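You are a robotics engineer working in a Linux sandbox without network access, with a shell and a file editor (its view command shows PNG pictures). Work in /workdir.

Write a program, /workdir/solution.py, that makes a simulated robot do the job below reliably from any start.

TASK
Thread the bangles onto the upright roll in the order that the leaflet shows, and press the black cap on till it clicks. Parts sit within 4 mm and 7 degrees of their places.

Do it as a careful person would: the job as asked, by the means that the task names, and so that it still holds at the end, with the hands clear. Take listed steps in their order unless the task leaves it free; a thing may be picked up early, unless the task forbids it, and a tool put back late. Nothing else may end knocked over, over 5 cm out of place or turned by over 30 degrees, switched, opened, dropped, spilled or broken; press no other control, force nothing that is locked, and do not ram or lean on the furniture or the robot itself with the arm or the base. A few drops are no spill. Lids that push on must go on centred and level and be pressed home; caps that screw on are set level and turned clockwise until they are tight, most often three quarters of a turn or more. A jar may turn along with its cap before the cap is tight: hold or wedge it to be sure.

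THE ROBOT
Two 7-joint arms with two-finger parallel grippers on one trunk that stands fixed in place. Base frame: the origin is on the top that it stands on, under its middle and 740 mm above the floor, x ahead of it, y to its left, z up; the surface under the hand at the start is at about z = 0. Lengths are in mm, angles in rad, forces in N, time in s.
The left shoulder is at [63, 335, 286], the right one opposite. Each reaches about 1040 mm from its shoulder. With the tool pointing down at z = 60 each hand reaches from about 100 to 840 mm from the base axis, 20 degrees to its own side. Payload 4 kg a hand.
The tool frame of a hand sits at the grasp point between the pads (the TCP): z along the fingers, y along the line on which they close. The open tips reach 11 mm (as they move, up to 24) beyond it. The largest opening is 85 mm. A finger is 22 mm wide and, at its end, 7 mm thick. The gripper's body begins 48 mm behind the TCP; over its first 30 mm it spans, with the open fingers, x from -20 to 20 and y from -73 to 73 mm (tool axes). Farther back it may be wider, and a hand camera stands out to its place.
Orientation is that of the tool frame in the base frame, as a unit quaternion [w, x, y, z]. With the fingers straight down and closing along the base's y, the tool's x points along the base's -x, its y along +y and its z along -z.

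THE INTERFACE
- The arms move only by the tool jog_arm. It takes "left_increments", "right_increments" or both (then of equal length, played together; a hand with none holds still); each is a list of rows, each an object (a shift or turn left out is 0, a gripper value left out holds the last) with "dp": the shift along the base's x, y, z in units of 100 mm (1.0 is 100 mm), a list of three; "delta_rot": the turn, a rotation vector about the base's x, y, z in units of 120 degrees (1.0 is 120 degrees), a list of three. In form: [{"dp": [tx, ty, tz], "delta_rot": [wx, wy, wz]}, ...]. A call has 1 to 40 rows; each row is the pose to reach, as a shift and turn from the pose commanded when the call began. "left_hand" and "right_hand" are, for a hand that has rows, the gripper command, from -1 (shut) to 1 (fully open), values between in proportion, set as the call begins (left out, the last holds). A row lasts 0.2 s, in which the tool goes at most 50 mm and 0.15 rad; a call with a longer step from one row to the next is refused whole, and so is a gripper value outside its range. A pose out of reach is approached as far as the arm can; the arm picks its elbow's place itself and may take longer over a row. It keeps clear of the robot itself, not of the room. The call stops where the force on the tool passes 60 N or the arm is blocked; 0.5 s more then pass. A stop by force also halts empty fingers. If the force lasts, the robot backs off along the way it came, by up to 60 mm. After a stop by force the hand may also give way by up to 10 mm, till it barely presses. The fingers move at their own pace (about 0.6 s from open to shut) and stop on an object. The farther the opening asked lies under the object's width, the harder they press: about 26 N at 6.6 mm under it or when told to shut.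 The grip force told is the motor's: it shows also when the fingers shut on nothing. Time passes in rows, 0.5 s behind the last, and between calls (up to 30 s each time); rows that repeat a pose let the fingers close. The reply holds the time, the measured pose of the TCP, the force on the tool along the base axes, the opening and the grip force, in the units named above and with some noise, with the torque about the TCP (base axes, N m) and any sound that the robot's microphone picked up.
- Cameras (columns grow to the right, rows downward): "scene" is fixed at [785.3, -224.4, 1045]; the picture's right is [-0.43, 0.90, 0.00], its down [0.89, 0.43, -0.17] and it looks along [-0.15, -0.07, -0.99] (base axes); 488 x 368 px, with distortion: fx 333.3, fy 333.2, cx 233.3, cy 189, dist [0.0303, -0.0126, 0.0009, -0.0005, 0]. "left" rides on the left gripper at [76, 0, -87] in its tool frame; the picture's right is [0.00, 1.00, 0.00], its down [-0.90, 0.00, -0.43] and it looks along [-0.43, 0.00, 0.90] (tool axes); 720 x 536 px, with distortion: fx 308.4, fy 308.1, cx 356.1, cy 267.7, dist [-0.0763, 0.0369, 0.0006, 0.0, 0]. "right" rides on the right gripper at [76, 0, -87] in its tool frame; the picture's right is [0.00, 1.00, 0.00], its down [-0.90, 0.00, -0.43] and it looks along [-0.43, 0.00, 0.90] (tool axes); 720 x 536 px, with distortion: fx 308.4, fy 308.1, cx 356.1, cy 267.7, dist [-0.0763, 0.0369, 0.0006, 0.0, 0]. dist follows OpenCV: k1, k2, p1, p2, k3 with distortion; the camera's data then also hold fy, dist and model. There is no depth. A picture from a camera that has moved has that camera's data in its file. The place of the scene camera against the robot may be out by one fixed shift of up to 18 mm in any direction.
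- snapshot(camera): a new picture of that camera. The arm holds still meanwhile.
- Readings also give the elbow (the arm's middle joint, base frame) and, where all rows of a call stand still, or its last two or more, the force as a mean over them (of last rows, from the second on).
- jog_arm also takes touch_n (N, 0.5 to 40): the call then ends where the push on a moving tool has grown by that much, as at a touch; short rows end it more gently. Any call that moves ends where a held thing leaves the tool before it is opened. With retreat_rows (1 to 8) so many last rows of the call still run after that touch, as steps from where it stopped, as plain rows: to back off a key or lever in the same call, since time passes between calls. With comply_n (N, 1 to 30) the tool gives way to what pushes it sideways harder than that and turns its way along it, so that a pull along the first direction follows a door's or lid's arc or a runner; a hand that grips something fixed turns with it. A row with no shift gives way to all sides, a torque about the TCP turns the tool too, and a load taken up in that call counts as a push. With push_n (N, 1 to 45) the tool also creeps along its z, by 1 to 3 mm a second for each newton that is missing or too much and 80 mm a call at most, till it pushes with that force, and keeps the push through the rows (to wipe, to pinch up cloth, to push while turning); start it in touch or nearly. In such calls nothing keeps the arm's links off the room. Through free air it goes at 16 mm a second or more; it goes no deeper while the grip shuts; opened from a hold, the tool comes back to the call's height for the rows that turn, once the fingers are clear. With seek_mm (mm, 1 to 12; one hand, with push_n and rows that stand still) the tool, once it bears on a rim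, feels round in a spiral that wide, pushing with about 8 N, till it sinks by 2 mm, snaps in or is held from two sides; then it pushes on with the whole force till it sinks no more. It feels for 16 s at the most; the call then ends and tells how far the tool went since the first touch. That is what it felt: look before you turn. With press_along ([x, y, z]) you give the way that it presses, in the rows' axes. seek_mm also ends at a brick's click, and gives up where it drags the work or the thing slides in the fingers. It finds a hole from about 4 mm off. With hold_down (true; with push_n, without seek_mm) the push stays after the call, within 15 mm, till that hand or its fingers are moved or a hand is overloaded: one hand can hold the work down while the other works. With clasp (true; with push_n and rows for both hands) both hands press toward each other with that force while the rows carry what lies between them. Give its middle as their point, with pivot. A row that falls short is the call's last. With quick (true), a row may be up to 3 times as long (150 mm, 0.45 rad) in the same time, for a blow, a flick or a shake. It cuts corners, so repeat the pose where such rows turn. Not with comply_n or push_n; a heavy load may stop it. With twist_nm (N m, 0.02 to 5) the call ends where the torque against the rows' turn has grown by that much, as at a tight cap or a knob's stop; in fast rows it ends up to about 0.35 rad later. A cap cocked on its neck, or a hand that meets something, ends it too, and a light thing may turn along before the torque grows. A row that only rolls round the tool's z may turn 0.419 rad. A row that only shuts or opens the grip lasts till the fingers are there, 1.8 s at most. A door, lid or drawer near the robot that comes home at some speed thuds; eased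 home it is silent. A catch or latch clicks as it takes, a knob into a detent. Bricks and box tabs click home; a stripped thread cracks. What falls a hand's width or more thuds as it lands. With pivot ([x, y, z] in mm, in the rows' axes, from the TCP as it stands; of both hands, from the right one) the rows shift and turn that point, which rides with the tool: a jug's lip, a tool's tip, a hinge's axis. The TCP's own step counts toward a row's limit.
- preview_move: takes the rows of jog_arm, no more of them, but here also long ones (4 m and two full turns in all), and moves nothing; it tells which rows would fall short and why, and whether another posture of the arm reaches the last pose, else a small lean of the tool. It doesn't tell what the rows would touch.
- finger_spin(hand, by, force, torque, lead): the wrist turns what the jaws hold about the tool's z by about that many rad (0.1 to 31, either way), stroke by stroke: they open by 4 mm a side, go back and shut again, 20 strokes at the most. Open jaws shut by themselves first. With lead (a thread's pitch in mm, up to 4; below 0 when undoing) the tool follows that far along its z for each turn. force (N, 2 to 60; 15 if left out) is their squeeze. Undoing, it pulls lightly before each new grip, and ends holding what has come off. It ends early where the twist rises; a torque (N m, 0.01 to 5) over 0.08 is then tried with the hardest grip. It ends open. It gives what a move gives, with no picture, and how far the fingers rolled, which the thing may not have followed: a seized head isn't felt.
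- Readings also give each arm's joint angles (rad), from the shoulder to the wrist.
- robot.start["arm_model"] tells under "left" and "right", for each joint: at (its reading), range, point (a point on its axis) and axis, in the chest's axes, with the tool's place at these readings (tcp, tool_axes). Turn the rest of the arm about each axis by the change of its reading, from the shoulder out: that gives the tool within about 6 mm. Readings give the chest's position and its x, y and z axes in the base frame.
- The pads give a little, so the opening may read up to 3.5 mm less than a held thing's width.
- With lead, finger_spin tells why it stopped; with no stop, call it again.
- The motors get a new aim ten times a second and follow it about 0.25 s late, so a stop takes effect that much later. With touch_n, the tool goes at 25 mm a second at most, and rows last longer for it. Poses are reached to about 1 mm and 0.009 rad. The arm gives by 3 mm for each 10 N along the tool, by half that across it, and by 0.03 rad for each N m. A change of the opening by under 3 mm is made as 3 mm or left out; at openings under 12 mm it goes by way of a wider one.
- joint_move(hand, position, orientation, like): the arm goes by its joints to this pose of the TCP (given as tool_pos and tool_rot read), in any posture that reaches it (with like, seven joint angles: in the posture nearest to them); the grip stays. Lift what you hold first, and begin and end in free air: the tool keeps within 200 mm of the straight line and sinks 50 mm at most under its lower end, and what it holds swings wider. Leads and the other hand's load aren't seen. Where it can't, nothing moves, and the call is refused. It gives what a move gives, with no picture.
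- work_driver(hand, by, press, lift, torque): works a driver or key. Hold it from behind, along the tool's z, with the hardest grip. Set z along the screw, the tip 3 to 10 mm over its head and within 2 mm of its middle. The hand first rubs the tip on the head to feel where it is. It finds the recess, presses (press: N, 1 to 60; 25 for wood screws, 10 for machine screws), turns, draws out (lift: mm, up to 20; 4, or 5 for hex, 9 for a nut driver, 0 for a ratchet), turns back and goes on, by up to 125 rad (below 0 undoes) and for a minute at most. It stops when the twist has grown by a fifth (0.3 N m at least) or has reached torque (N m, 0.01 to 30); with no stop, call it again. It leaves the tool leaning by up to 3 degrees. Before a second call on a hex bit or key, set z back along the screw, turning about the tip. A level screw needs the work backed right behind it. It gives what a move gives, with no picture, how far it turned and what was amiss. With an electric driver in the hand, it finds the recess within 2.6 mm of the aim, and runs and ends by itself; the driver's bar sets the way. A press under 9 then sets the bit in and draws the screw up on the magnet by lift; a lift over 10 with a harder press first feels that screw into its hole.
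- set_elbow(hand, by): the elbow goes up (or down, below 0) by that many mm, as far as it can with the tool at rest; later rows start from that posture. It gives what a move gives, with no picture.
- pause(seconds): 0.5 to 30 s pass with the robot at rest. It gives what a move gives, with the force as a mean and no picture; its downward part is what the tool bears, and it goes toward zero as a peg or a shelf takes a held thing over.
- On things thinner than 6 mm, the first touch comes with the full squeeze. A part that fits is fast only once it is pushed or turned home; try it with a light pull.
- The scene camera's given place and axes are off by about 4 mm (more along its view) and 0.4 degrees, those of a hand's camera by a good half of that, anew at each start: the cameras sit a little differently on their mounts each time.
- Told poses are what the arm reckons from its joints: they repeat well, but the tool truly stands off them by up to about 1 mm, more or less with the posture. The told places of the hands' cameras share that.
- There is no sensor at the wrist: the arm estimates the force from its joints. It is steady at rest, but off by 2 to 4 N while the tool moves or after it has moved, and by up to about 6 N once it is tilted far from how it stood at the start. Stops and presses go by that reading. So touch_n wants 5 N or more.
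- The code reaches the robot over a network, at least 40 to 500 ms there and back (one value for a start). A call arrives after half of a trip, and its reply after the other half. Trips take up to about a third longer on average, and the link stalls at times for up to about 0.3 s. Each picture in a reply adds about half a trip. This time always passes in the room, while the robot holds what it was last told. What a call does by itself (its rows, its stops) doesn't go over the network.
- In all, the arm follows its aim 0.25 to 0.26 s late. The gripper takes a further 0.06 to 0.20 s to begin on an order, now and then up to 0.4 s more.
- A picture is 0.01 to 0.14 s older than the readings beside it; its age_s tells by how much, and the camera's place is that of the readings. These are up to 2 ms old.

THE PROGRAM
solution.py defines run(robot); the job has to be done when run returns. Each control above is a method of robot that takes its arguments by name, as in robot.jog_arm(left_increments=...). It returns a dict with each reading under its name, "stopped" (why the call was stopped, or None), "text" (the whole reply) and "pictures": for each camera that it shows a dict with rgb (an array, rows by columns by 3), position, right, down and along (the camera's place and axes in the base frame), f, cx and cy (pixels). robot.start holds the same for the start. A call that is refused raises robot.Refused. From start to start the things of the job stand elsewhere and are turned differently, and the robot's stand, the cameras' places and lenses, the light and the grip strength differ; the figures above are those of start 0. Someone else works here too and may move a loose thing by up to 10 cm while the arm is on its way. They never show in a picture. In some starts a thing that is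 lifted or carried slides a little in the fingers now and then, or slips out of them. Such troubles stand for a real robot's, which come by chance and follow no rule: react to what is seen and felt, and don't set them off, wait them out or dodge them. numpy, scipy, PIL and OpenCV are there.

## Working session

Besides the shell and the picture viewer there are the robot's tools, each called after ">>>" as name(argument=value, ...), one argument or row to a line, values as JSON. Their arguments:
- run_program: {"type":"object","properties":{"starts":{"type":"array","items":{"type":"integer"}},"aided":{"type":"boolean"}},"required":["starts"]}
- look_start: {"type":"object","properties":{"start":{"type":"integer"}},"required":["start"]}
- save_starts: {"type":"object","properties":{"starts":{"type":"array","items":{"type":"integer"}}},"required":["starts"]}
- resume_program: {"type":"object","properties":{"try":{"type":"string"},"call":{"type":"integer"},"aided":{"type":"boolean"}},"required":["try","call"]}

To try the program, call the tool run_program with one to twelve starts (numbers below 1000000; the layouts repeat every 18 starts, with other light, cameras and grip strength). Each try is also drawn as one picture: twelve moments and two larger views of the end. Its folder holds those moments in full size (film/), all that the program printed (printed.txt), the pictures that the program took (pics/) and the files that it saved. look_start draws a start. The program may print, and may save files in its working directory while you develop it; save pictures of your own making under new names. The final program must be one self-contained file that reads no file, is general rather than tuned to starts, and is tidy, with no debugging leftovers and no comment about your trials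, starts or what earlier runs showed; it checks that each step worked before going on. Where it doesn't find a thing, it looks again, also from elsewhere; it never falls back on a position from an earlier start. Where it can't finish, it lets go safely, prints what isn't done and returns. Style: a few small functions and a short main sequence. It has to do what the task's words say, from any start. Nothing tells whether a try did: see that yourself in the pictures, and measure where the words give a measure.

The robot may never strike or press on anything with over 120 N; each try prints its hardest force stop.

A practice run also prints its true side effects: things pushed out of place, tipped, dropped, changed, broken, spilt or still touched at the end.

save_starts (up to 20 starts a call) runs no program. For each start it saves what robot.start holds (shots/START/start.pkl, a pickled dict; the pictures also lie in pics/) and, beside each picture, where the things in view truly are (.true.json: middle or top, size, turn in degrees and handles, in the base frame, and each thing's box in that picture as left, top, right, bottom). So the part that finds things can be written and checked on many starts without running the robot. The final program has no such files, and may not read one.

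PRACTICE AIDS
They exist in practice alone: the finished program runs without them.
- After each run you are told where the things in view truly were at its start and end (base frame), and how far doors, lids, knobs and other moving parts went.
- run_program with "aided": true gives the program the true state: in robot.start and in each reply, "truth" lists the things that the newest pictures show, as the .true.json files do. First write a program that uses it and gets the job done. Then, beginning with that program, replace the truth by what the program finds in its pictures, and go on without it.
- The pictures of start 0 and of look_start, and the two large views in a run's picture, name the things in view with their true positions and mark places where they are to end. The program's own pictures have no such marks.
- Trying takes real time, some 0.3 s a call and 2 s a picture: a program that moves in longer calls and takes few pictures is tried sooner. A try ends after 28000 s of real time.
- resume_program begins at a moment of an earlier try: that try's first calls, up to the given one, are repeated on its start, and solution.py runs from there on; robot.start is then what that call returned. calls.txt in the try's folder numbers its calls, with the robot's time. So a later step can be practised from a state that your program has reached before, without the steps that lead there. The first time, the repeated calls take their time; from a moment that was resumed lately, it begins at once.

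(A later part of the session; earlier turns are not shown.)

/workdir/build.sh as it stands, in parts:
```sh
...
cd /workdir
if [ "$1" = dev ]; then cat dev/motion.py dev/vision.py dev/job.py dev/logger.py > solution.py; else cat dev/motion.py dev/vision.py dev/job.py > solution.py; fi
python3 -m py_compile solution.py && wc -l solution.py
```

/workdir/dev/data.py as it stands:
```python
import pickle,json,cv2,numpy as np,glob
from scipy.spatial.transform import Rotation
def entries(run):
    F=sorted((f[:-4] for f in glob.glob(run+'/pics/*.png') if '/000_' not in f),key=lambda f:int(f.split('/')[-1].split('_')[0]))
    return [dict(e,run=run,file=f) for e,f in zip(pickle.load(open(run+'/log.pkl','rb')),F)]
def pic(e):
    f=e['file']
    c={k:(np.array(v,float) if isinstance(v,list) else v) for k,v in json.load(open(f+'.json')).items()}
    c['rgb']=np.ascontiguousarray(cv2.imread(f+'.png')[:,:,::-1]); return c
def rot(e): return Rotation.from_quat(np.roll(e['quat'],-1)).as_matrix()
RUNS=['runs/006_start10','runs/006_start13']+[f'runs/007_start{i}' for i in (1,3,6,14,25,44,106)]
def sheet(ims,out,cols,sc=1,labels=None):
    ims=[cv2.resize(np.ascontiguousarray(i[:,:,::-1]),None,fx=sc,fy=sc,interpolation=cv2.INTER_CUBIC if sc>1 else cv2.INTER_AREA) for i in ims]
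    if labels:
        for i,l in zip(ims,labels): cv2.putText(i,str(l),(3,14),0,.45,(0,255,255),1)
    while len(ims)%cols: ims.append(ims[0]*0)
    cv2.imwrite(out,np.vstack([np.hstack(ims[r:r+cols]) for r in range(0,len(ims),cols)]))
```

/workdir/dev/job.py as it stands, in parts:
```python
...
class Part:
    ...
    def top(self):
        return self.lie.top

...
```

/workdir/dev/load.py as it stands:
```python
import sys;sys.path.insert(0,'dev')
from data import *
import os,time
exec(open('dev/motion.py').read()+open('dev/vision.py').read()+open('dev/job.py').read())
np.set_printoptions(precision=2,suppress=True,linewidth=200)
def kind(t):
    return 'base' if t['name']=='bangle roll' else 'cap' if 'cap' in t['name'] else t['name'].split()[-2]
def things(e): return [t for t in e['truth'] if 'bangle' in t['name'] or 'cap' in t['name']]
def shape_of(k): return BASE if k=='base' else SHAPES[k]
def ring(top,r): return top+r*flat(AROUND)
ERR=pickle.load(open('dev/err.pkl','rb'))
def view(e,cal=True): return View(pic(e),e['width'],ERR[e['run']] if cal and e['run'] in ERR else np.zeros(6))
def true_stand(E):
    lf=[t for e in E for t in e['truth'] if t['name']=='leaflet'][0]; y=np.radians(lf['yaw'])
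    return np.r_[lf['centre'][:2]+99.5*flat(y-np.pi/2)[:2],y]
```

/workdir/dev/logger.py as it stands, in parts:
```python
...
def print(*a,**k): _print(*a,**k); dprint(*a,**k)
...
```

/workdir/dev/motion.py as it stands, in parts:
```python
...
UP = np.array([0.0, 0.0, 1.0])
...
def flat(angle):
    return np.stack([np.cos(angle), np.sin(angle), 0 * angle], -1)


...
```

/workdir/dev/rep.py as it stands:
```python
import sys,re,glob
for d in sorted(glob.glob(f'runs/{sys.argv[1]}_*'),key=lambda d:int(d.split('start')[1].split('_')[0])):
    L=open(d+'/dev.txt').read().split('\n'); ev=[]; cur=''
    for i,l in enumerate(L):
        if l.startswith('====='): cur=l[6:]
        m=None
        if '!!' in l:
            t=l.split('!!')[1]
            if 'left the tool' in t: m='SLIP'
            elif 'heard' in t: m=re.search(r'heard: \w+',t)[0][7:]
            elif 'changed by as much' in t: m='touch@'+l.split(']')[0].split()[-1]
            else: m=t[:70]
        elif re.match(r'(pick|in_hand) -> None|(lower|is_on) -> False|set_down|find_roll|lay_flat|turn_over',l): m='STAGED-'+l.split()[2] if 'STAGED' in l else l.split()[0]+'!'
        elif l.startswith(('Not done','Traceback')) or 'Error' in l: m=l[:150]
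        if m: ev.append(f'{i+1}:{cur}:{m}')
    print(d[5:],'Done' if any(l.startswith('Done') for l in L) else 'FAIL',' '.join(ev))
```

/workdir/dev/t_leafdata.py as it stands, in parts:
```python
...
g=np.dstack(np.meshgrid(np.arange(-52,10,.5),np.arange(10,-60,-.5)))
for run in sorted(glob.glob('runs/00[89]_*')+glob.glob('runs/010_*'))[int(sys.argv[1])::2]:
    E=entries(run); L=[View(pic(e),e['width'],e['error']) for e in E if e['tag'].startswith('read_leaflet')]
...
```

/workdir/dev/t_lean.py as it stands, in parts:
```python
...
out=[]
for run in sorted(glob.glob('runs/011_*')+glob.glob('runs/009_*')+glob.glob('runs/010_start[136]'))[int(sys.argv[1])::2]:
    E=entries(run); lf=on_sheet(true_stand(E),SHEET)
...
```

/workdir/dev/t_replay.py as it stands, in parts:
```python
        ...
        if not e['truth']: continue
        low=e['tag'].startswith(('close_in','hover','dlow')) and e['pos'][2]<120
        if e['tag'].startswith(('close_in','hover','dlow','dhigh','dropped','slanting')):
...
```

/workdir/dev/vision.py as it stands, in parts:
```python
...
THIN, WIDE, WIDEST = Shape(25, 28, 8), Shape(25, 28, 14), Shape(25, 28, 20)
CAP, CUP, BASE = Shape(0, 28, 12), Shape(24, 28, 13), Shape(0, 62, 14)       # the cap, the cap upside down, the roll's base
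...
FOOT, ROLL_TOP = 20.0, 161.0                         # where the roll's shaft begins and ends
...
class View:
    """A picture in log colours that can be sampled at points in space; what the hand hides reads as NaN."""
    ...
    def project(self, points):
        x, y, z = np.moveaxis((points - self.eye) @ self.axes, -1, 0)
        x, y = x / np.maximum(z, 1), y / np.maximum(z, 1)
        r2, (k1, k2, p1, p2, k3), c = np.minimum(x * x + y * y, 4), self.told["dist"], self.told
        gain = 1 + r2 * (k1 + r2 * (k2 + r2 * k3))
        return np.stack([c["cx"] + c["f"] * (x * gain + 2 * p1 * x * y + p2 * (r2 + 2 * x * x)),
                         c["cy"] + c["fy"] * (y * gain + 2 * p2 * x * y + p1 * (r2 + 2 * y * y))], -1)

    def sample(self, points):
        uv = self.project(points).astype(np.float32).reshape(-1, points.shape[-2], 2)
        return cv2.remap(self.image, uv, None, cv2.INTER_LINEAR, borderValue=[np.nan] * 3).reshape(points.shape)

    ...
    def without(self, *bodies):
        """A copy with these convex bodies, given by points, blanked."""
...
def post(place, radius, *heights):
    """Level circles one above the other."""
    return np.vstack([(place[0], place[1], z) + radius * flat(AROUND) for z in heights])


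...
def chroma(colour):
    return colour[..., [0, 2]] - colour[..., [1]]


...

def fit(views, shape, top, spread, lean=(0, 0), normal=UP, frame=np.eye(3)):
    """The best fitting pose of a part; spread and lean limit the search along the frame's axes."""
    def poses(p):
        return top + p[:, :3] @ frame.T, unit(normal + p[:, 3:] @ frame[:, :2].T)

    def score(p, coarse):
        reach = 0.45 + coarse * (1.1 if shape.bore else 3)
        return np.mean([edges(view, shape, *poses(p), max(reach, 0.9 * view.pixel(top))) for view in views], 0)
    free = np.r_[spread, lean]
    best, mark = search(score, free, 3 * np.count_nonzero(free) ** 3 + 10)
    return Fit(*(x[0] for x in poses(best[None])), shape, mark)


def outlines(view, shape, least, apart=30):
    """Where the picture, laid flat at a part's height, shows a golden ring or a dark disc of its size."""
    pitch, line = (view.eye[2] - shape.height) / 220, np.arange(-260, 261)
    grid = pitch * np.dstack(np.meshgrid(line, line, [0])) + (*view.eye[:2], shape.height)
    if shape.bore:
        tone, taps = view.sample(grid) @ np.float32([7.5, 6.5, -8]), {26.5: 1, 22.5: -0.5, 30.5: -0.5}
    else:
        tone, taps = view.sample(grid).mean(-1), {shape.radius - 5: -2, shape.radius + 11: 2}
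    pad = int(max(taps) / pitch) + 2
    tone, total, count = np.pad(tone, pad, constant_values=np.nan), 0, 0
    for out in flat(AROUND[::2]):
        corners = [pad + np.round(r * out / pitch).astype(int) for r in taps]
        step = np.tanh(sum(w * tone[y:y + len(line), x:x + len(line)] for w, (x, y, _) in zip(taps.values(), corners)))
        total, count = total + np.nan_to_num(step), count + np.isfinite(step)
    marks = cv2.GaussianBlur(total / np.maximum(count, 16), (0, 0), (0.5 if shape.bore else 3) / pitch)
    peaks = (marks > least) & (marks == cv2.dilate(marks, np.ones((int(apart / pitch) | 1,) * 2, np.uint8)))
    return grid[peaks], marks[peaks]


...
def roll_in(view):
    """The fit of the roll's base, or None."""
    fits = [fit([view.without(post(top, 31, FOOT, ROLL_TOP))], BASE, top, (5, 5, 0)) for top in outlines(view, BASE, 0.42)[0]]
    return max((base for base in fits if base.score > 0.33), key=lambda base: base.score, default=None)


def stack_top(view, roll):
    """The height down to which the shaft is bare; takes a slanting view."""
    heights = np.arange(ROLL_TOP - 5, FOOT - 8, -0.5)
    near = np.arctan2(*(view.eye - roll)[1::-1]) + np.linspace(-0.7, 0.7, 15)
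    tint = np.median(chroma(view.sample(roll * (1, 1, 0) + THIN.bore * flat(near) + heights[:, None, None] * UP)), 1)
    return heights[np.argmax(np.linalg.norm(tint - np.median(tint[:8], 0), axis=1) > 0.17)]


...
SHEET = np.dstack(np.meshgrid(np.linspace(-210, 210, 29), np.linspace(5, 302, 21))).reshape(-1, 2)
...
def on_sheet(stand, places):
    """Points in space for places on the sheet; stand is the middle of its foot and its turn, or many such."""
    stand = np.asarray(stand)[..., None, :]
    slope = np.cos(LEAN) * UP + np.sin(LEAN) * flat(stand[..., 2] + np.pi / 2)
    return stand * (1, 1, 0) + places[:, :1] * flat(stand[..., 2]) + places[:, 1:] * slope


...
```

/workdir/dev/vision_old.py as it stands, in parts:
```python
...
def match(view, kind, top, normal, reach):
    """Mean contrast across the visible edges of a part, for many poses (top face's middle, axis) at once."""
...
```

>>> run_program(
  starts=[17,21,41,49],
  aided=true,
)

```text
start 17: the program ran to its end; ended at 1362 s after 622 calls; force stops 0; side effects: none; picture: runs/015_start17/film.png
truly, at the start (base frame, mm): bangle roll middle [604.0, -424.0, 81.0], turned 135.0 degrees; wide blue bangle middle [511.0, -151.0, 7.0], turned 151.0 degrees; red bangle middle [766.0, -297.0, 4.0], turned -40.0 degrees; green bangle middle [897.0, -473.0, 4.0], turned -74.0 degrees; yellow bangle middle [500.0, -311.0, 4.0], turned 169.0 degrees; white bangle middle [688.0, -348.0, 4.0], turned 38.0 degrees; red bangle middle [550.0, -571.0, 4.0], turned 6.0 degrees; wide pink bangle middle [415.0, -109.0, 10.0], turned 17.0 degrees; red bangle middle [644.0, -747.0, 4.0], turned -154.0 degrees; white bangle middle [375.0, -243.0, 4.0], turned 66.0 degrees; yellow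 bangle middle [668.0, -543.0, 4.0], turned -3.0 degrees; green bangle middle [632.0, -216.0, 4.0], turned 92.0 degrees; red bangle middle [446.0, -455.0, 4.0], turned 79.0 degrees; wide blue bangle middle [764.0, -438.0, 7.0], turned 172.0 degrees; black roll cap middle [810.0, -542.0, 7.0], turned 5.0 degrees; leaflet middle [355.0, -631.0, 133.0], turned 143.0 degrees
truly, at the end (base frame, mm): 
truly, parts that move: air knob turns from 0 (shut) to 90 (open) degrees: 0 at the start, 0 to 0 on the way, 0 at the end
Not done: no cap part within reach was found. Still to go on: cap.

start 21: the program ran to its end; ended at 1227 s after 549 calls; force stops 0; side effects: none; picture: runs/015_start21/film.png
truly, at the start (base frame, mm): bangle roll middle [616.0, -452.0, 81.0], turned 133.0 degrees; wide blue bangle middle [495.0, -503.0, 7.0], turned 67.0 degrees; red bangle middle [794.0, -428.0, 4.0], turned 72.0 degrees; green bangle middle [844.0, -529.0, 4.0], turned -147.0 degrees; yellow bangle middle [469.0, -106.0, 4.0], turned -103.0 degrees; white bangle middle [449.0, -210.0, 4.0], turned 131.0 degrees; red bangle middle [653.0, -577.0, 4.0], turned -29.0 degrees; wide pink bangle middle [732.0, -242.0, 10.0], turned -101.0 degrees; red bangle middle [651.0, -321.0, 4.0], turned -162.0 degrees; white bangle middle [379.0, -284.0, 4.0], turned 89.0 degrees; yellow bangle middle [729.0, -635.0, 4.0], turned -175.0 degrees; green bangle middle [570.0, -151.0, 4.0], turned 131.0 degrees; red bangle middle [521.0, -330.0, 4.0], turned 62.0 degrees; wide blue bangle middle [723.0, -512.0, 7.0], turned -154.0 degrees; black roll cap middle [651.0, -749.0, 7.0], turned 144.0 degrees; leaflet middle [338.0, -618.0, 133.0], turned 140.0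 degrees
truly, at the end (base frame, mm): bangle roll middle [616.0, -452.0, 81.0], turned 133.0 degrees; wide blue bangle middle [442.0, -370.0, 28.0], turned 178.0 degrees; red bangle middle [617.0, -452.0, 38.0], turned 66.0 degrees; green bangle middle [514.0, -323.0, 12.0], turned -77.0 degrees; yellow bangle middle [616.0, -453.0, 113.0], turned -88.0 degrees; white bangle middle [617.0, -453.0, 105.0], turned -24.0 degrees; red bangle middle [617.0, -453.0, 97.0], turned -20.0 degrees; wide pink bangle middle [617.0, -452.0, 83.0], turned -120.0 degrees; red bangle middle [617.0, -452.0, 69.0], turned -178.0 degrees; white bangle middle [617.0, -452.0, 62.0], turned 65.0 degrees; yellow bangle middle [617.0, -453.0, 54.0], turned -160.0 degrees; green bangle middle [616.0, -453.0, 46.0], turned 99.0 degrees; red bangle middle [521.0, -329.0, 4.0], turned 62.0 degrees; wide blue bangle middle [616.0, -453.0, 27.0], turned -160.0 degrees; black roll cap middle [651.0, -749.0, 7.0], turned 144.0 degrees; leaflet middle [338.0, -618.0, 133.0], turned 140.0 degrees
truly, parts that move: air knob turns from 0 (shut) to 90 (open) degrees: 0 at the start, 0 to 0 on the way, 0 at the end
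Not done: no green part within reach was found. Still to go on: green, red, blue, cap.

start 41: the program ran to its end; ended at 1191 s after 499 calls; force stops 1, the hardest at 60 N; side effects: none; picture: runs/015_start41/film.png
truly, at the start (base frame, mm): bangle roll middle [602.0, -417.0, 81.0], turned 133.0 degrees; wide blue bangle middle [494.0, -214.0, 7.0], turned -155.0 degrees; red bangle middle [807.0, -454.0, 4.0], turned -76.0 degrees; green bangle middle [741.0, -360.0, 4.0], turned 94.0 degrees; yellow bangle middle [400.0, -435.0, 4.0], turned -44.0 degrees; white bangle middle [382.0, -348.0, 4.0], turned 139.0 degrees; red bangle middle [630.0, -642.0, 4.0], turned -58.0 degrees; wide pink bangle middle [577.0, -155.0, 10.0], turned 166.0 degrees; red bangle middle [554.0, -538.0, 4.0], turned -28.0 degrees; white bangle middle [310.0, -222.0, 4.0], turned 119.0 degrees; yellow bangle middle [854.0, -570.0, 4.0], turned -99.0 degrees; green bangle middle [457.0, -111.0, 4.0], turned 58.0 degrees; red bangle middle [512.0, -325.0, 4.0], turned 41.0 degrees; wide blue bangle middle [936.0, -457.0, 7.0], turned -100.0 degrees; black roll cap middle [731.0, -533.0, 7.0], turned -126.0 degrees; leaflet middle [350.0, -645.0, 133.0], turned 131.0 degrees
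truly, at the end (base frame, mm): bangle roll middle [514.0, -325.0, 81.0], turned 146.0 degrees; wide blue bangle middle [515.0, -325.0, 27.0], turned -162.0 degrees; red bangle middle [514.0, -325.0, 97.0], turned 39.0 degrees; green bangle middle [514.0, -325.0, 121.0], turned 101.0 degrees; yellow bangle middle [514.0, -325.0, 113.0], turned 126.0 degrees; white bangle middle [513.0, -324.0, 62.0], turned 149.0 degrees; red bangle middle [515.0, -325.0, 38.0], turned -27.0 degrees; wide pink bangle middle [513.0, -325.0, 83.0], turned 150.0 degrees; red bangle middle [513.0, -325.0, 69.0], turned -7.0 degrees; white bangle middle [514.0, -325.0, 105.0], turned 84.0 degrees; yellow bangle middle [513.0, -326.0, 54.0], turned -78.0 degrees; green bangle middle [515.0, -326.0, 46.0], turned 38.0 degrees; red bangle middle [514.0, -325.0, 129.0], turned 45.0 degrees; wide blue bangle middle [519.0, -325.0, 174.0], turned -10.0 degrees; black roll cap middle [514.0, -325.0, 160.0], turned 149.0 degrees; leaflet middle [350.0, -645.0, 133.0], turned 131.0 degrees
truly, parts that move: air knob turns from 0 (shut) to 90 (open) degrees: 0 at the start, 0 to 0 on the way, 0 at the end
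Not done: the roll was not found. Still to go on: blue, cap.

start 49: the program ran to its end; ended at 1307 s after 593 calls; force stops 0; side effects: none; picture: runs/015_start49/film.png
truly, at the start (base frame, mm): bangle roll middle [569.0, -391.0, 81.0], turned 142.0 degrees; wide blue bangle middle [464.0, -288.0, 7.0], turned -154.0 degrees; red bangle middle [744.0, -446.0, 4.0], turned -133.0 degrees; green bangle middle [849.0, -526.0, 4.0], turned 14.0 degrees; yellow bangle middle [637.0, -189.0, 4.0], turned -12.0 degrees; white bangle middle [344.0, -342.0, 4.0], turned -157.0 degrees; red bangle middle [620.0, -612.0, 4.0], turned 95.0 degrees; wide pink bangle middle [699.0, -334.0, 10.0], turned -21.0 degrees; red bangle middle [702.0, -686.0, 4.0], turned -133.0 degrees; white bangle middle [526.0, -540.0, 4.0], turned 4.0 degrees; yellow bangle middle [748.0, -614.0, 4.0], turned 125.0 degrees; green bangle middle [417.0, -415.0, 4.0], turned -138.0 degrees; red bangle middle [478.0, -87.0, 4.0], turned -128.0 degrees; wide blue bangle middle [617.0, -770.0, 7.0], turned 49.0 degrees; black roll cap middle [694.0, -544.0, 7.0], turned -17.0 degrees; yellow hose plug middle [413.0, 14.0, 7.0], turned -135.0 degrees
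truly, at the end (base frame, mm): bangle roll middle [569.0, -391.0, 81.0], turned 142.0 degrees; wide blue bangle middle [464.0, -288.0, 7.0], turned -154.0 degrees; red bangle middle [744.0, -446.0, 4.0], turned -133.0 degrees; green bangle middle [849.0, -526.0, 4.0], turned 14.0 degrees; yellow bangle middle [570.0, -391.0, 24.0], turned -39.0 degrees; white bangle middle [344.0, -342.0, 4.0], turned -157.0 degrees; red bangle middle [418.0, -419.0, 4.0], turned 52.0 degrees; wide pink bangle middle [697.0, -331.0, 10.0], turned -22.0 degrees; red bangle middle [702.0, -686.0, 4.0], turned -133.0 degrees; white bangle middle [526.0, -540.0, 4.0], turned 4.0 degrees; yellow bangle middle [569.0, -390.0, 32.0], turned 145.0 degrees; green bangle middle [637.0, -188.0, 4.0], turned -53.0 degrees; red bangle middle [478.0, -87.0, 4.0], turned -128.0 degrees; wide blue bangle middle [596.0, -759.0, 7.0], turned 26.0 degrees; black roll cap middle [694.0, -544.0, 7.0], turned -17.0 degrees; leaflet middle [358.0, -610.0, 133.0], turned 138.0 degrees
truly, parts that move: air knob turns from 0 (shut) to 90 (open) degrees: 0 at the start, 0 to 0 on the way, 0 at the end
Not done: the yellow part did not go on. Still to go on: yellow, white, red, pink, red, white, yellow, green, red, blue, cap.
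```

```bash
cd /workdir && python3 dev/rep.py 015
```

```text
015_start17 FAIL 84:red:pick! 210:white:STAGED-nest 217:white:is_on! 379:white:pick! 413:white:pick! 447:white:pick! 481:white:pick! 547:white:pick! 622:white:set_down! 623:white:lay_flat! 626:white:pick! 647:white:STAGED-low 654:white:is_on! 677:white:set_down! 678:white:lay_flat! 681:white:pick! 737:yellow:STAGED-low 744:yellow:is_on! 771:yellow:set_down! 772:yellow:lay_flat! 775:yellow:pick! 896:blue: right hand out of reach, approached as far as the arm can: row 32 (ro 897:blue: right hand out of reach, approached as far as the arm can: row 1 (row 901:blue:STAGED-low 908:blue:is_on! 964:blue: right hand out of reach, approached as far as the arm can: row 10 (ro 972:blue:set_down! 973:blue: right hand out of reach, approached as far as the arm can: row 13 (ro 987:blue:find_roll! 994:blue:is_on! 1045:cap: right hand out of reach, approached as far as the arm can: row 38 (ro 1046:cap: right hand out of reach, approached as far as the arm can: row 1 (row 1050:cap:STAGED-high 1056:cap:is_on! 1112:cap:pick! 1132:cap:pick! 1152:cap:pick! 1172:cap:pick! 1225:cap:Not done: no cap part within reach was found. Still to go on: cap.
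015_start21 FAIL 53:blue:thud 56:blue:STAGED-high 63:blue:is_on! 154:green:STAGED-low 161:green:is_on! 239:white:pick! 257:white:thud 260:white:STAGED-high 267:white:is_on! 430:white:set_down! 431:white:lay_flat! 434:white:pick! 448:white:pick! 504:yellow:STAGED-low 511:yellow:is_on! 533:yellow:pick! 547:yellow:pick! 582:yellow:set_down! 583:yellow:lay_flat! 586:yellow:pick! 644:green:set_down! 645:green:lay_flat! 648:green:pick! 669:green:STAGED-nest 676:green:is_on! 742:green:pick! 772:green:pick! 810:green:pick! 840:green:pick! 906:green:pick! 966:green:pick! 1026:green:pick! 1079:green:Not done: no green part within reach was found. Still to go on: green, red, blue, cap.
015_start41 FAIL 56:blue:STAGED-low 63:blue:is_on! 119:red:STAGED-low 126:red:is_on! 217:yellow:STAGED-nest 224:yellow:is_on! 238:yellow:pick! 294:white:STAGED-base 301:white:is_on! 423:red:touch@45. 427:red:STAGED-nest 434:red:is_on! 442:red:pick! 459:red:touch@23. 465:red:set_down! 466:red:lay_flat! 469:red:pick! 486:red:touch@22.3 492:red:set_down! 493:red:lay_flat! 496:red:pick! 584:yellow:thud 587:yellow:STAGED-high 594:yellow:is_on! 617:yellow:set_down! 618:yellow:lay_flat! 621:yellow:pick! 673:green:touch@28.5 679:green:set_down! 680:green:lay_flat! 683:green:pick! 739:red:STAGED-low 746:red:is_on! 769:red:set_down! 770:red:lay_flat! 773:red:pick! 829:blue:STAGED-nest 836:blue:is_on! 853:blue:touch@24.6 859:blue:set_down! 860:blue:lay_flat! 863:blue:pick! 888:blue:snap 890:blue:lower! 934:blue:pop 935:blue:touch@158. 936:blue: stops so far: 1, the hardest at 60 N 937:blue: stops so far: 1, the hardest at 60 N 941:blue:set_down! 942:blue:Not done: the roll was not found. Still to go on: blue, cap. 943:blue: stops so far: 1, the hardest at 60 N
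015_start49 FAIL 51:blue:SLIP 56:blue:STAGED-nest 86:red:STAGED-low 116:green:STAGED-low 150:yellow:thud 158:yellow:is_on! 191:yellow:is_on! 251:yellow:pick! 317:yellow:pick! 351:yellow:pick! 379:yellow:pick! 400:yellow:touch@23. 406:yellow:set_down! 407:yellow:lay_flat! 410:yellow:pick! 469:yellow:set_down! 470:yellow:lay_flat! 473:yellow:pick! 507:yellow:pick! 569:yellow:pick! 603:yellow:pick! 669:yellow:pick! 735:yellow:pick! 785:yellow:pick! 851:yellow:pick! 917:yellow:pick! 983:yellow:pick! 1049:yellow:pick! 1103:yellow:pick! 1169:yellow:pick! 1170:yellow:Not done: the yellow part did not go on. Still to go on: yellow, white, red, pink, red, white, yellow, green, red, blue, cap.
```

```bash
cd /workdir
sed -n '50,192p' runs/015_start49/dev.txt | grep "stack_top\|is_on\|STAGED\|PIC.*slanting\|left the" | cut -c1-220; cat > /tmp/s1.py <<'E'
exec(open('dev/load.py').read())
E=[e for e in entries('runs/015_start49') if e['tag'].startswith('slanting')][:4]; ims=[]
for e in E:
    v=View(pic(e),e['width'],e['error']); roll=np.array([569,-391,14.])
    heights = np.arange(ROLL_TOP - 5, FOOT - 8, -0.5)
    near = np.arctan2(*(v.eye - roll)[1::-1]) + np.linspace(-0.7, 0.7, 15)
    tint = np.median(chroma(v.sample(roll * (1, 1, 0) + THIN.bore * flat(near) + heights[:, None, None] * UP)), 1)
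    print(stack_top(v,roll),np.linalg.norm(tint - np.median(tint[:8], 0), axis=1)[::12])
    ims.append(pic(e)['rgb'][60:420,200:520])
sheet(ims,'/tmp/s.png',4)
E
python3 -W ignore /tmp/s1.py
```

```text
  #28 jog_a t73.4 [ 580.3 -724.5  214.8] F [-0.7 -0.2 -0.2] w 46.1 !! heard: thud stopped in row 7 (right hand): the held thing left the tool; the commanded pose is now the measured one
set_down STAGED nest [ 532.1 -531.6   16. ] [('white bangle', [526.0, -540.0, 4.0], 0)]
  #34 PIC 12 slanting_look is_on put_on
stack_top -> 156.0 
is_on -> True 
set_down STAGED low [ 682.6 -346.4   28. ] [('red bangle', [682.0, -347.0, 19.0], 35), ('wide pink ba', [699.0, -333.0, 10.0], 0)]
  #49 PIC 16 slanting_look is_on put_on
stack_top -> 156.0 
is_on -> True 
set_down STAGED low [ 544.5 -503.9   16. ] [('white bangle', [526.0, -540.0, 4.0], 0), ('green bangle', [542.0, -507.0, 9.0], 10)]
  #64 PIC 20 slanting_look is_on put_on
stack_top -> 156.0 
is_on -> True 
  #81 PIC 25 slanting_look is_on put_on
stack_top -> 28.5 
is_on -> False 
  #98 PIC 30 slanting_look is_on put_on
stack_top -> 36.5 
is_on -> False 
156.0 [0.   0.   0.   0.01 0.01 0.01 0.01 0.01 0.01 0.01 0.01 0.01 0.01 0.01 0.01 0.01 0.01 0.01 0.01 0.01 0.01 0.01 0.02 0.1 ]
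156.0 [0.   0.   0.01 0.01 0.01 0.01 0.   0.   0.01 0.01 0.01 0.01 0.01 0.01 0.01 0.01 0.01 0.01 0.01 0.01 0.01 0.01 0.01 0.1 ]
156.0 [0.   0.   0.   0.01 0.   0.   0.01 0.01 0.01 0.01 0.01 0.01 0.01 0.01 0.01 0.01 0.01 0.01 0.01 0.01 0.01 0.01 0.02 0.08]
26.5 [0.   0.   0.   0.   0.   0.01 0.   0.01 0.   0.01 0.01 0.01 0.01 0.01 0.01 0.01 0.01 0.01 0.01 0.   0.01 0.01 0.37 0.81]
```

View /tmp/s.png

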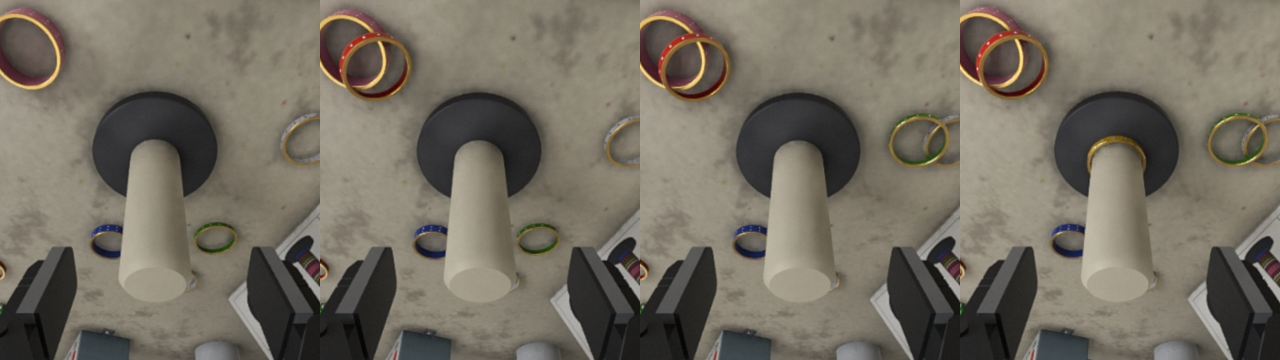

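```bash
cd /workdir && python3 - <<'E'
s=open('dev/vision.py').read()
a="    return heights[np.argmax(np.linalg.norm(tint - np.median(tint[:8], 0), axis=1) > 0.17)]"
assert a in s
s=s.replace(a,"    return heights[np.linalg.norm(tint - np.median(tint[:8], 0), axis=1) > 0.17].max(initial=FOOT)")
open('dev/vision.py','w').write(s)
E
f=runs/015_start17/dev.txt; grep -n "STAGED" $f | cut -c1-230; sed -n '880,900p;955,975p;1030,1060p;1095,1113p' $f | grep -v "PIC" | cut -c1-260
```

```text
210:set_down STAGED nest [ 391.4 -412.1   16. ] [('white bangle', [391.0, -414.0, 11.0], 15), ('red bangle', [388.0, -397.0, 4.0], 0)]
647:set_down STAGED low [ 643.1 -251.7   16. ] [('white bangle', [643.0, -250.0, 9.0], 11), ('green bangle', [632.0, -216.0, 4.0], 0)]
737:set_down STAGED low [ 661.3 -204.    16. ] [('yellow bangl', [659.0, -205.0, 10.0], 11), ('green bangle', [631.0, -216.0, 4.0], 0)]
901:set_down STAGED low [ 59.8 -19.4  20. ] []
1050:set_down STAGED high [-170.9  -24.   197. ] []
===== blue
find -> blue[ 764. -438.]m4.6 
  #447 jog_a t1001.3 [ 743.7 -435.1  215.7] F [-0.6  0.3  0.1] w 68.9
note_roll -> True roll [ 603.7 -424.2] err [-0.3 -0.2]
note -> [blue[ 764. -438.]m2.3 cap[ 810. -542.]m11.0] 
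  #449 jog_a t1003.0 [ 744.7 -434.4  214.5] F [ 0.1 -0.5  1.1] w 68.9
  #450 jog_a t1010.0 [ 764.8 -438.    62. ] F [-0.6 -0.3  1.2] w 68.9
note_roll -> False roll [ 603.7 -424.2] err [-0.3 -0.2]
note -> [blue[ 764. -438.]m6.9 cap[ 810. -542.]m11.0] 
leaning_near -> None err [ 0.3 -0.2  0. ] tilt 0
  #452 jog_a t1014.7 [ 764.8 -438.    62.2] F [-0.4 -0.4  1.3] w 68.9
  #453 jog_a t1017.1 [ 764.9 -439.    22.1] F [0.2 0.6 1.9] w 68.9
  #454 jog_a t1018.8 [ 764.8 -439.    21.8] F [0.3 0.4 1.8] w 56.1
pick -> Fit([-1.1 -0.7  7.8] n[  5.4   0.  -99.9] s0.42) 
  #455 jog_a t1026.0 [ 60.4 -18.5 136.4] F [0.3 0.3 1.6] w 56.1 !! right hand out of reach, approached as far as the arm can: row 32 (row 32: the arm would meet the robot's body; short by 13.0 mm a
  #456 jog_a t1026.9 [ 60.4 -18.6 136.2] F [0.4 0.1 1.6] w 56.1 !! right hand out of reach, approached as far as the arm can: row 1 (row 1: the arm would meet the robot's body; short by 32.0 mm and
  #457 jog_a t1028.1 [ 60.7 -18.8 136. ] F [1.1 0.  1.2] w 68.9
  #458 jog_a t1029.6 [ 60.7 -18.6 215.3] F [-0.5  0.1  0.1] w 68.9
  #485 jog_a t1088.2 [162.3  24.9  61.4] F [ 0.4 -0.2  2.3] w 68.9
note_roll -> False roll [-33.3 -37. ] err [-637.3  387. ]
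note -> [blue[163.  26.]m7.3] 
leaning_near -> None err [0.6 0.6 0. ] tilt 0
  #487 jog_a t1092.8 [162.7  25.8  61.5] F [ 0.  -0.7  2. ] w 68.9
  #488 jog_a t1095.3 [162.6  25.5  21.5] F [0.1 0.  2.2] w 68.9
  #489 jog_a t1096.6 [162.5  25.3  21.5] F [ 0.1 -0.3  2.6] w 55.2
pick -> Fit([ 0.3 -0.   7.5] n[  -0.3   -0.2 -100. ] s0.44) 
  #490 jog_a t1099.2 [ 42.3 -12.7 215. ] F [ 0.2 -0.2  0.3] w 55.2 !! right hand out of reach, approached as far as the arm can: row 10 (row 10: the arm would meet the robot's body; short by 11.0 mm a
  #491 jog_a t1103.5 [ 414.8 -104.2   51.1] F [-1.  -1.3  0.3] w 55.2
  #492 jog_a t1105.6 [ 414.3 -103.9   21.6] F [ 0.  -1.   1.7] w 55.2
  #493 jog_a t1106.8 [ 414.3 -103.8   21.4] F [ 1.  -0.1  2.7] w 69.3
  #494 jog_a t1108.9 [ 414.2 -104.3  215.8] F [ 0.2  0.6 -0.3] w 69.3
note_roll -> False roll [-33.3 -37. ] err [-637.3  387. ]
note -> [blue[ 414. -104.]m0.9] 
set_down -> None 
  #496 jog_a t1112.9 [ 49.2   3.7 214.9] F [ 1.4 -1.8  0.5] w 69.3 !! right hand out of reach, approached as far as the arm can: row 13 (row 13: the arm would meet the robot's body; short by 12.0 mm a
note_roll -> False roll [-33.3 -37. ] err [-637.3  387. ]
find -> cap[ 810. -542.]m11.0 
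  #523 jog_a t1166.6 [ 783.3 -534.9  215.3] F [-0.2  0.   1.4] w 69.3
note_roll -> True roll [ 603.3 -423.6] err [-0.7  0.4]
note -> [cap[ 810. -542.]m11.0] 
  #525 jog_a t1168.4 [ 784.2 -535.   214. ] F [-0.9  0.5  0.6] w 69.3
  #526 jog_a t1175.4 [ 811.5 -542.5   64.3] F [0.1 0.9 1.4] w 69.3
note_roll -> False roll [ 603.3 -423.6] err [-0.7  0.4]
note -> [cap[ 810. -543.]m11.0] 
upturned_near -> None err [-0.1 -0.7 -1. ] tilt 0
  #528 jog_a t1177.0 [ 812.6 -543.7   64.4] F [0.7 1.3 0.1] w 69.3
  #529 jog_a t1179.5 [ 811.7 -543.1   23.3] F [0.1 0.7 3.1] w 69.3
  #530 jog_a t1180.7 [ 811.8 -543.2   23.7] F [0.3 0.7 3.5] w 56.1
pick -> Fit([-4.9  0.1 10.8] n[ 25.8  -0.4 -96.6] s0.43) 
  #531 jog_a t1189.1 [-16.8 -49.7 236.5] F [1.  1.5 0.4] w 56.1 !! right hand out of reach, approached as far as the arm can: row 38 (row 38: the arm would meet the robot's body; short by 19.0 mm a
  #532 jog_a t1190.0 [-16.9 -49.4 236. ] F [ 1.   1.  -0.2] w 56.1 !! right hand out of reach, approached as far as the arm can: row 1 (row 1: the arm would meet the robot's body; short by 32.0 mm and
  #533 jog_a t1191.2 [-17.  -49.3 236. ] F [ 1.   1.1 -0.1] w 69.3
  #534 jog_a t1192.3 [-19.2 -39.7 256.2] F [ 0.4 -0.3  0. ] w 69.3
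set_down STAGED high [-170.9  -24.   197. ] []
  #536 jog_a t1199.1 [ 645.9 -485.2  214.3] F [-0.4  1.   0.3] w 69.3
note_roll -> True 
note -> [] 
note_roll -> True 
is_on -> False 
  #538 jog_a t1202.7 [ 646.8 -485.3  290.2] F [0.4 0.7 0.7] w 69.3
note_roll -> True 
note -> [] 
note_roll -> True 
note -> [] 
  #558 jog_a t1239.8 [ 399.8 -250.3  330.5] F [0.5 0.1 1. ] w 69.3
note_roll -> True 
note -> [] 
  #560 jog_a t1243.1 [ 359.8 -299.7  330.1] F [1.6 0.4 0.4] w 69.3
note_roll -> False 
note -> [cap[ 71. -33.]m9.0] 
find -> cap[ 71. -33.]m9.0 
  #562 jog_a t1247.9 [ 71.  -33.4 214.6] F [ 0.8 -0.5  1.3] w 69.3
note_roll -> False 
note -> [] 
  #564 jog_a t1249.9 [ 71.2 -33.5 214.6] F [ 0.7 -0.5  1.3] w 69.3
  #565 jog_a t1251.0 [ 71.3 -33.4 235.2] F [ 0.5 -0.1  0.3] w 69.3
pick -> None 
  #566 jog_a t1252.7 [ 71.7 -33.1 289.9] F [-0.5  0.   0.6] w 69.3
```

```bash
cd /workdir && python3 - <<'E'
import re,glob
for d in sorted(glob.glob('runs/0[01][0-9]_*/dev.txt')):
    L=open(d).read().split('\n'); last=None; pic=None
    for i,l in enumerate(L):
        if 'PIC' in l: pic=l.strip()
        m=re.match(r'note_roll -> True roll \[\s*(\S+)\s+(\S+?)\s*\](.*)',l)
        if m:
            p=(float(m[1]),float(m[2]))
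            if last and abs(p[0]-last[0])+abs(p[1]-last[1])>25: print(d[5:-8],i+1,pic,last,'->',p,m[3])
            last=p
E
cat > /tmp/s2.py <<'E'
exec(open('dev/load.py').read())
E=entries('runs/015_start17'); ims=[]; S=[]
for e in E:
    if 455<e['n']<490 or e['n'] in(561,563):
        v=View(pic(e),e['width'],e['error']); b=roll_in(v); print(e['n'],b and (b.top.round(),round(b.score,2)),end='; ')
        if b and b.top[0]<200 and len(ims)<1 or e['n']==561:
            im=pic(e)['rgb'].copy()
            for q in v.project(post(b.top,62,14) if e['n']!=561 else post((71,-33),28,12)): cv2.circle(im,tuple(map(int,q)),1,(255,0,0),-1)
            ims.append(im)
sheet(ims,'/tmp/s.png',2,0.8)
E
python3 -W ignore /tmp/s2.py
```

```text
015_start17 952 #483 PIC 160 hover pick put_on (605.1, -424.9) -> (-33.3, -37.0)  err [-637.3  387. ]
015_start17 986 #503 PIC 166 seek find_roll slanting_look (-33.3, -37.0) -> (604.0, -424.4)  err [ 0.  -0.4]
015_start41 939 #498 PIC 140 set_down put_on run (601.9, -416.7) -> (513.5, -325.0)  err [-0.5 -0. ]
459 None; 461 (array([ 604., -424.,   14.]), np.float64(0.53)); 463 (array([ 604., -424.,   14.]), np.float64(0.55)); 465 (array([ 604., -424.,   14.]), np.float64(0.56)); 467 (array([ 604., -425.,   14.]), np.float64(0.55)); 469 None; 471 None; 473 (array([ 604., -424.,   14.]), np.float64(0.57)); 475 (array([ 604., -425.,   14.]), np.float64(0.55)); 477 (array([ 604., -423.,   14.]), np.float64(0.52)); 479 (array([ 604., -425.,   14.]), np.float64(0.55)); 481 (array([ 605., -425.,   14.]), np.float64(0.49)); 483 (array([-33., -37.,  14.]), np.float64(0.35)); 486 None; 561 None; 563 None; 
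```

View /tmp/s.png

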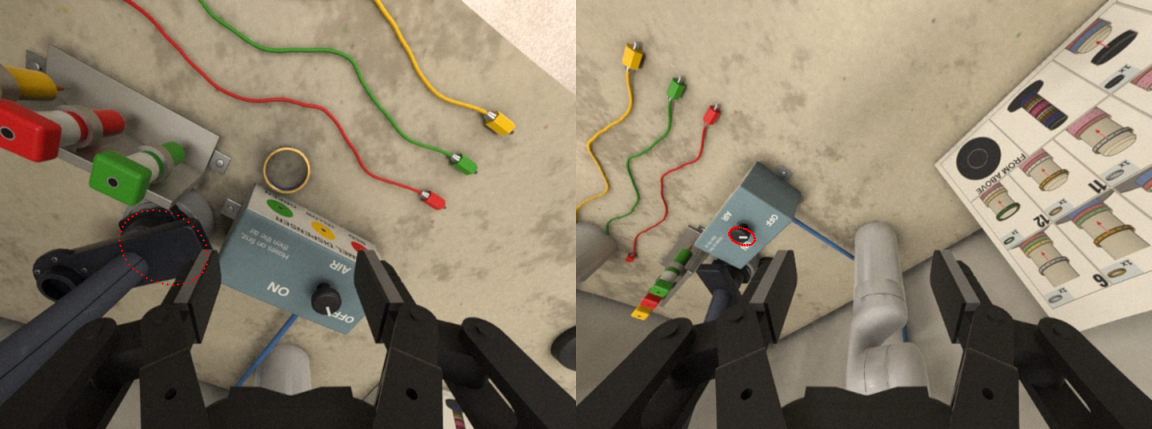

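```bash
cd /workdir
f=runs/015_start41/dev.txt; sed -n '427,427p;436,470p;829,829p;845,856p;870,892p;925,941p' $f | grep -v "PIC\|note_roll" | cut -c1-200; echo; f=runs/015_start21/dev.txt; sed -n '504,504p;512,583p' $f | grep "^find\|^lean\|STAGED\|^pick" | cut -c1-200
```

```text
set_down STAGED nest [ 700.5 -536.2   16. ] [('red bangle', [683.0, -536.0, 13.0], 19), ('yellow bangl', [711.0, -533.0, 15.0], 24), ('black roll c', [733.0, -534.0, 7.0], 0)]
  #221 jog_a t541.8 [ 724.2 -326.1  214.8] F [ 1.  -0.2 -0.7] w 68.9
note -> [blue[ 746. -333.]m0.4 green[ 741. -361.]m1.9 cap[ 733. -534.]m11.0 red[ 683. -540.]m1.0] 
  #223 jog_a t544.7 [ 724.2 -326.2  214.8] F [ 0.9 -0.2 -0.6] w 68.9
  #224 jog_a t545.9 [ 723.9 -326.9  234.9] F [ 1.4  0.1 -1.8] w 68.9
pick -> None 
find -> red[ 683. -540.]m1.0 
  #225 jog_a t548.9 [ 681.9 -539.4  215. ] F [ 0.7 -0.3 -1.5] w 68.9
note -> [green[ 741. -361.]m1.4 red[ 681. -536.]m1.5 white[ 615. -509.]m3.7 cap[ 733. -534.]m11.0 blue[ 747. -335.]m5.1] 
  #227 jog_a t551.9 [ 682.4 -536.2  215.4] F [ 1.3 -0.5 -1.4] w 68.9
  #228 jog_a t559.0 [ 680.7 -535.    60.8] F [ 1.3 -1.8 -0.7] w 68.9
note -> [white[ 615. -509.]m5.1 cap[ 732. -534.]m11.0 red[ 678. -534.]m0.7 white[ 708. -532.]m0.1] 
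leaning_near -> Fit([ 709.2 -532.7   18.1] n[-40.4   1.4  91.5] s0.42) err [-0.2  0.2 -0.6] tilt 24
  #230 jog_a t566.8 [ 712.6 -533.2   72.4] F [ 2.2 -0.2 -1.7] w 68.9
  #231 jog_a t567.8 [ 712.6 -533.1   72.8] F [ 2.2 -0.1 -1.6] w 68.9
  #232 jog_a t570.4 [ 712.2 -532.4   31.9] F [ 1.7 -0.4 -1.8] w 68.9
  #233 jog_a t572.2 [ 712.3 -532.4   32.3] F [ 1.8 -0.2 -1.5] w 55.6
  #234 jog_a t578.5 [ 514.8 -315.9   49.5] F [ 0.7 -1.1 -0.3] w 55.6
  #235 jog_a t581.0 [ 516.4 -316.    23. ] F [ 0.8 -1.7 -0.5] w 55.6 !! stopped in row 2 (right hand): the force on the tool changed by as much as was asked; the commanded pose now lies on the row's l
  #236 jog_a t582.6 [ 516.5 -316.    22.9] F [ 0.9 -1.8 -0.9] w 69.7
  #237 jog_a t584.8 [ 516.1 -316.4  215.8] F [ 1.8  0.  -1.3] w 69.7
note -> [yellow[ 516. -323.]m1.4 green[ 741. -361.]m3.5 blue[ 751. -336.]m2.2] 
set_down -> None 
lay_flat -> None 
  #239 jog_a t587.5 [ 516.1 -316.4  215.3] F [ 1.7  0.  -1.4] w 69.7
  #240 jog_a t588.8 [ 516.5 -316.2  235.1] F [-0.5 -0.2 -2.6] w 69.7
pick -> None 
find -> red[ 678. -534.]m0.7 
set_down STAGED nest [ 725.4 -532.    20. ] [('wide blue ba', [726.0, -533.0, 21.0], 0), ('black roll c', [734.0, -534.0, 7.0], 0)]
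note -> [blue[ 717. -528.]m1.6] 
leaning_near -> Fit([ 723.2 -531.8   13.6] n[23.6 -5.3 97. ] s0.44) err [ -3.7   1.4 -11.3] tilt 0
  #440 jog_a t1068.5 [ 721.2 -530.9   67.7] F [ 1.8 -1.1 -0.5] w 68.9
  #441 jog_a t1069.6 [ 721.3 -532.2   68.2] F [ 1.7 -1.  -0.3] w 68.9
  #442 jog_a t1072.2 [ 721.6 -531.2   26.8] F [ 1.7 -1.3  0. ] w 68.9
  #443 jog_a t1073.9 [ 721.7 -531.3   27.2] F [ 1.4 -1.6  0.8] w 55.6
  #444 jog_a t1079.2 [ 513.  -319.3   50.1] F [ 2.5 -1.6 -0.2] w 55.6
  #445 jog_a t1081.5 [ 513.5 -321.7   24.6] F [-1.   0.2  0.6] w 55.6 !! stopped in row 2 (right hand): the force on the tool changed by as much as was asked; the commanded pose now lies on the row's 
  #446 jog_a t1082.9 [ 513.7 -321.6   24.6] F [-1.   0.6 -0.3] w 69.2
  #447 jog_a t1085.1 [ 513.7 -321.7  215.1] F [ 1.3 -1.6 -1.3] w 69.2
  #454 jog_a t1102.8 [ 513.5 -332.2   61.5] F [ 1.7 -0.7  0.6] w 69.2
note -> [blue[ 510. -336.]m4.2] 
leaning_near -> None err [ -5.8  -7.  -14. ] tilt 0
  #456 jog_a t1108.0 [ 510.4 -335.5   61.6] F [ 1.9 -0.9  0.3] w 69.2
  #457 jog_a t1110.6 [ 509.7 -336.7   21.4] F [ 1.9  0.5 -0.6] w 69.2
  #458 jog_a t1112.0 [ 509.9 -336.6   21.8] F [ 1.9  0.5 -0.1] w 55.6
pick -> Fit([ 0.6 -0.3  7.8] n[  -0.5    0.3 -100. ] s0.36) 
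  #459 jog_a t1115.7 [ 601.7 -418.3  212.2] F [ 0.  -0.8 -0.6] w 55.6
in_hand -> Fit([ 7.8 -0.3 -4.8] n[   0.8    0.  -100. ] s0.54) true mid [ 9.3 -0.8  0.2] tilt 0 err [-1.5  0.5  2. ]
  #461 jog_a t1118.2 [ 593.6 -415.1  200.2] F [ 0.8 -1.  -1.2] w 55.6
in_hand -> Fit([ 8.4  0.2 -5. ] n[   0.5    0.2 -100. ] s0.54) true mid [ 9.4 -0.5  0.3] tilt 1 err [-1.   0.6  1.8]
  #463 jog_a t1120.1 [ 593.4 -414.8  178.3] F [1.5 0.1 1.4] w 55.6
  #464 jog_a t1121.6 [ 594.7 -415.8  172.7] F [ 4.2 -1.4 -0.4] w 55.6 !! heard: snap stopped in row 1 (right hand): the force on the tool changed by as much as was asked; the commanded pose now lies o
  #465 jog_a t1122.8 [ 592.7 -415.   183.9] F [ -0.3  -0.3 -11. ] w 55.6
lower -> False 
  #466 jog_a t1124.5 [ 594.3 -415.8  204.7] F [  0.3  -0.7 -10. ] w 55.6
  #488 jog_a t1169.4 [ 400.1 -250.3  330.3] F [  2.5  -1.1 -11.3] w 55.9
  #490 jog_a t1172.9 [ 360.4 -299.6  329.8] F [  1.4  -0.9 -11.8] w 55.9
  #492 jog_a t1177.5 [ 419.6 -120.4  330. ] F [  1.4   0.8 -10.5] w 55.9
  #494 jog_a t1181.9 [ 518.5 -325.2  155.6] F [-3.3  0.1  0.2] w 55.1 !! heard: pop stops so far: 1, the hardest at 60 N stopped in row 15 (right hand): the force on the tool passed its limit at 60 N 
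  #495 jog_a t1183.3 [ 519.2 -325.2  158. ] F [-2.2 -0.4  0.8] w 55.1 !! stops so far: 1, the hardest at 60 N stopped in row 1 (right hand): the force on the tool changed by as much as was asked; the 
  #496 jog_a t1185.7 [ 518.6 -325.   153.4] F [ 1.1 -1.2  0. ] w 68.9 !! stops so far: 1, the hardest at 60 N
  #497 jog_a t1187.1 [ 517.7 -325.4  214.6] F [ 0.1 -0.4 -0.8] w 68.9 !! stops so far: 1, the hardest at 60 N
note -> [] 
set_down -> None 

set_down STAGED low [ 504.3 -297.2   16. ] [('green bangle', [483.0, -303.0, 9.0], 9), ('yellow bangl', [507.0, -287.0, 14.0], 20), ('red bangle', [521.0, -329.0, 4.0], 0)]
find -> red[ 519. -331.]m0.8 
leaning_near -> None err [-1.3 -0.8  0. ] tilt 0
pick -> None 
find -> yellow[ 520. -330.]m1.1 
leaning_near -> None err [-1.4 -1.4  0. ] tilt 0
pick -> None 
find -> white[ 504. -289.]m1.2 
leaning_near -> Fit([ 506.3 -287.3   16.3] n[27.3 28.4 91.9] s0.46) err [-1.8 -1.4 -1.3] tilt 20
```

```bash
cd /workdir && cat > /tmp/c8.py <<'E'
exec(open('dev/load.py').read())
import glob
src=open('dev/vision.py').read()
L=[];R=[]
for run in sorted(glob.glob('runs/009_*')+glob.glob('runs/010_*')+glob.glob('runs/014_*')):
    E=entries(run)
    if not run.startswith('runs/014'):
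        lf=on_sheet(true_stand(E),SHEET); R.append(sorted(round(float(b.score),2) for e in E[:6] for b in[roll_in(View(pic(e),e['width'],np.zeros(6)).without(lf))] if b)[-2:])
    for e in E:
        if e['kind']=='cap' and e['truth'] and e['tag'].startswith(('close_in','hover')) and e['pos'][2]<120:
            c=[t for t in things(e) if kind(t)=='cap']
            if c and c[0]['tilt']<5: L.append((View(pic(e),e['width'],e['error']),np.array(c[0]['centre'])))
print(R)
for name,new in (('old',"0.45 + coarse * (1.1 if shape.bore else 3)"),('0.8',"0.45 + 1.1 * coarse if shape.bore else 0.8 + 2.6 * coarse"),('1.1',"0.45 + 1.1 * coarse if shape.bore else 1.1 + 2.4 * coarse")):
    exec(src[src.index('def fit('):src.index('def outlines')].replace("0.45 + coarse * (1.1 if shape.bore else 3)",new))
    for sp in(0.7,1.5,4):
        F=[]
        for v,c in L:
            o=min(outlines(v,CAP,0.72)[0],key=lambda o:np.linalg.norm(o-c))
            if sp<4: o=fit([v],CAP,o,(4,4,0)).top
            f=fit([v],CAP,o,(sp,sp,0)); F.append((f.score,np.linalg.norm((f.top-c)[:2])))
        F=np.array(F); print(name,sp,'score',np.sort(F[:,0])[[0,1,2,len(F)//2]],'err',np.sort(F[:,1])[[len(F)//2,-3,-2,-1]])
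E
python3 -W ignore /tmp/c8.py
```

```text
[[0.53, 0.59], [0.54, 0.6], [0.63, 0.67], [0.56, 0.59], [0.58, 0.62], [0.59, 0.61], [0.62, 0.63], [0.61, 0.65], [0.57, 0.57], [0.63, 0.64], [0.62, 0.65], [0.54, 0.57], [0.52, 0.58], [0.48, 0.57], [0.59, 0.64], [0.58, 0.6]]
old 0.7 score [0.21 0.26 0.28 0.44] err [1.04 2.29 2.37 2.73]
old 1.5 score [0.3  0.39 0.41 0.5 ] err [0.93 1.78 1.88 2.9 ]
old 4 score [0.27 0.48 0.48 0.51] err [0.97 1.62 1.81 2.52]
0.8 0.7 score [0.33 0.37 0.41 0.56] err [1.09 2.05 2.35 2.46]
0.8 1.5 score [0.41 0.46 0.49 0.57] err [1.06 1.74 2.01 2.05]
0.8 4 score [0.41 0.54 0.55 0.59] err [0.92 1.63 1.98 2.02]
1.1 0.7 score [0.47 0.47 0.49 0.57] err [1.31 2.05 2.2  2.21]
1.1 1.5 score [0.53 0.53 0.55 0.6 ] err [1.33 2.02 2.03 2.03]
1.1 4 score [0.53 0.58 0.58 0.61] err [0.95 1.76 1.82 2.01]
```

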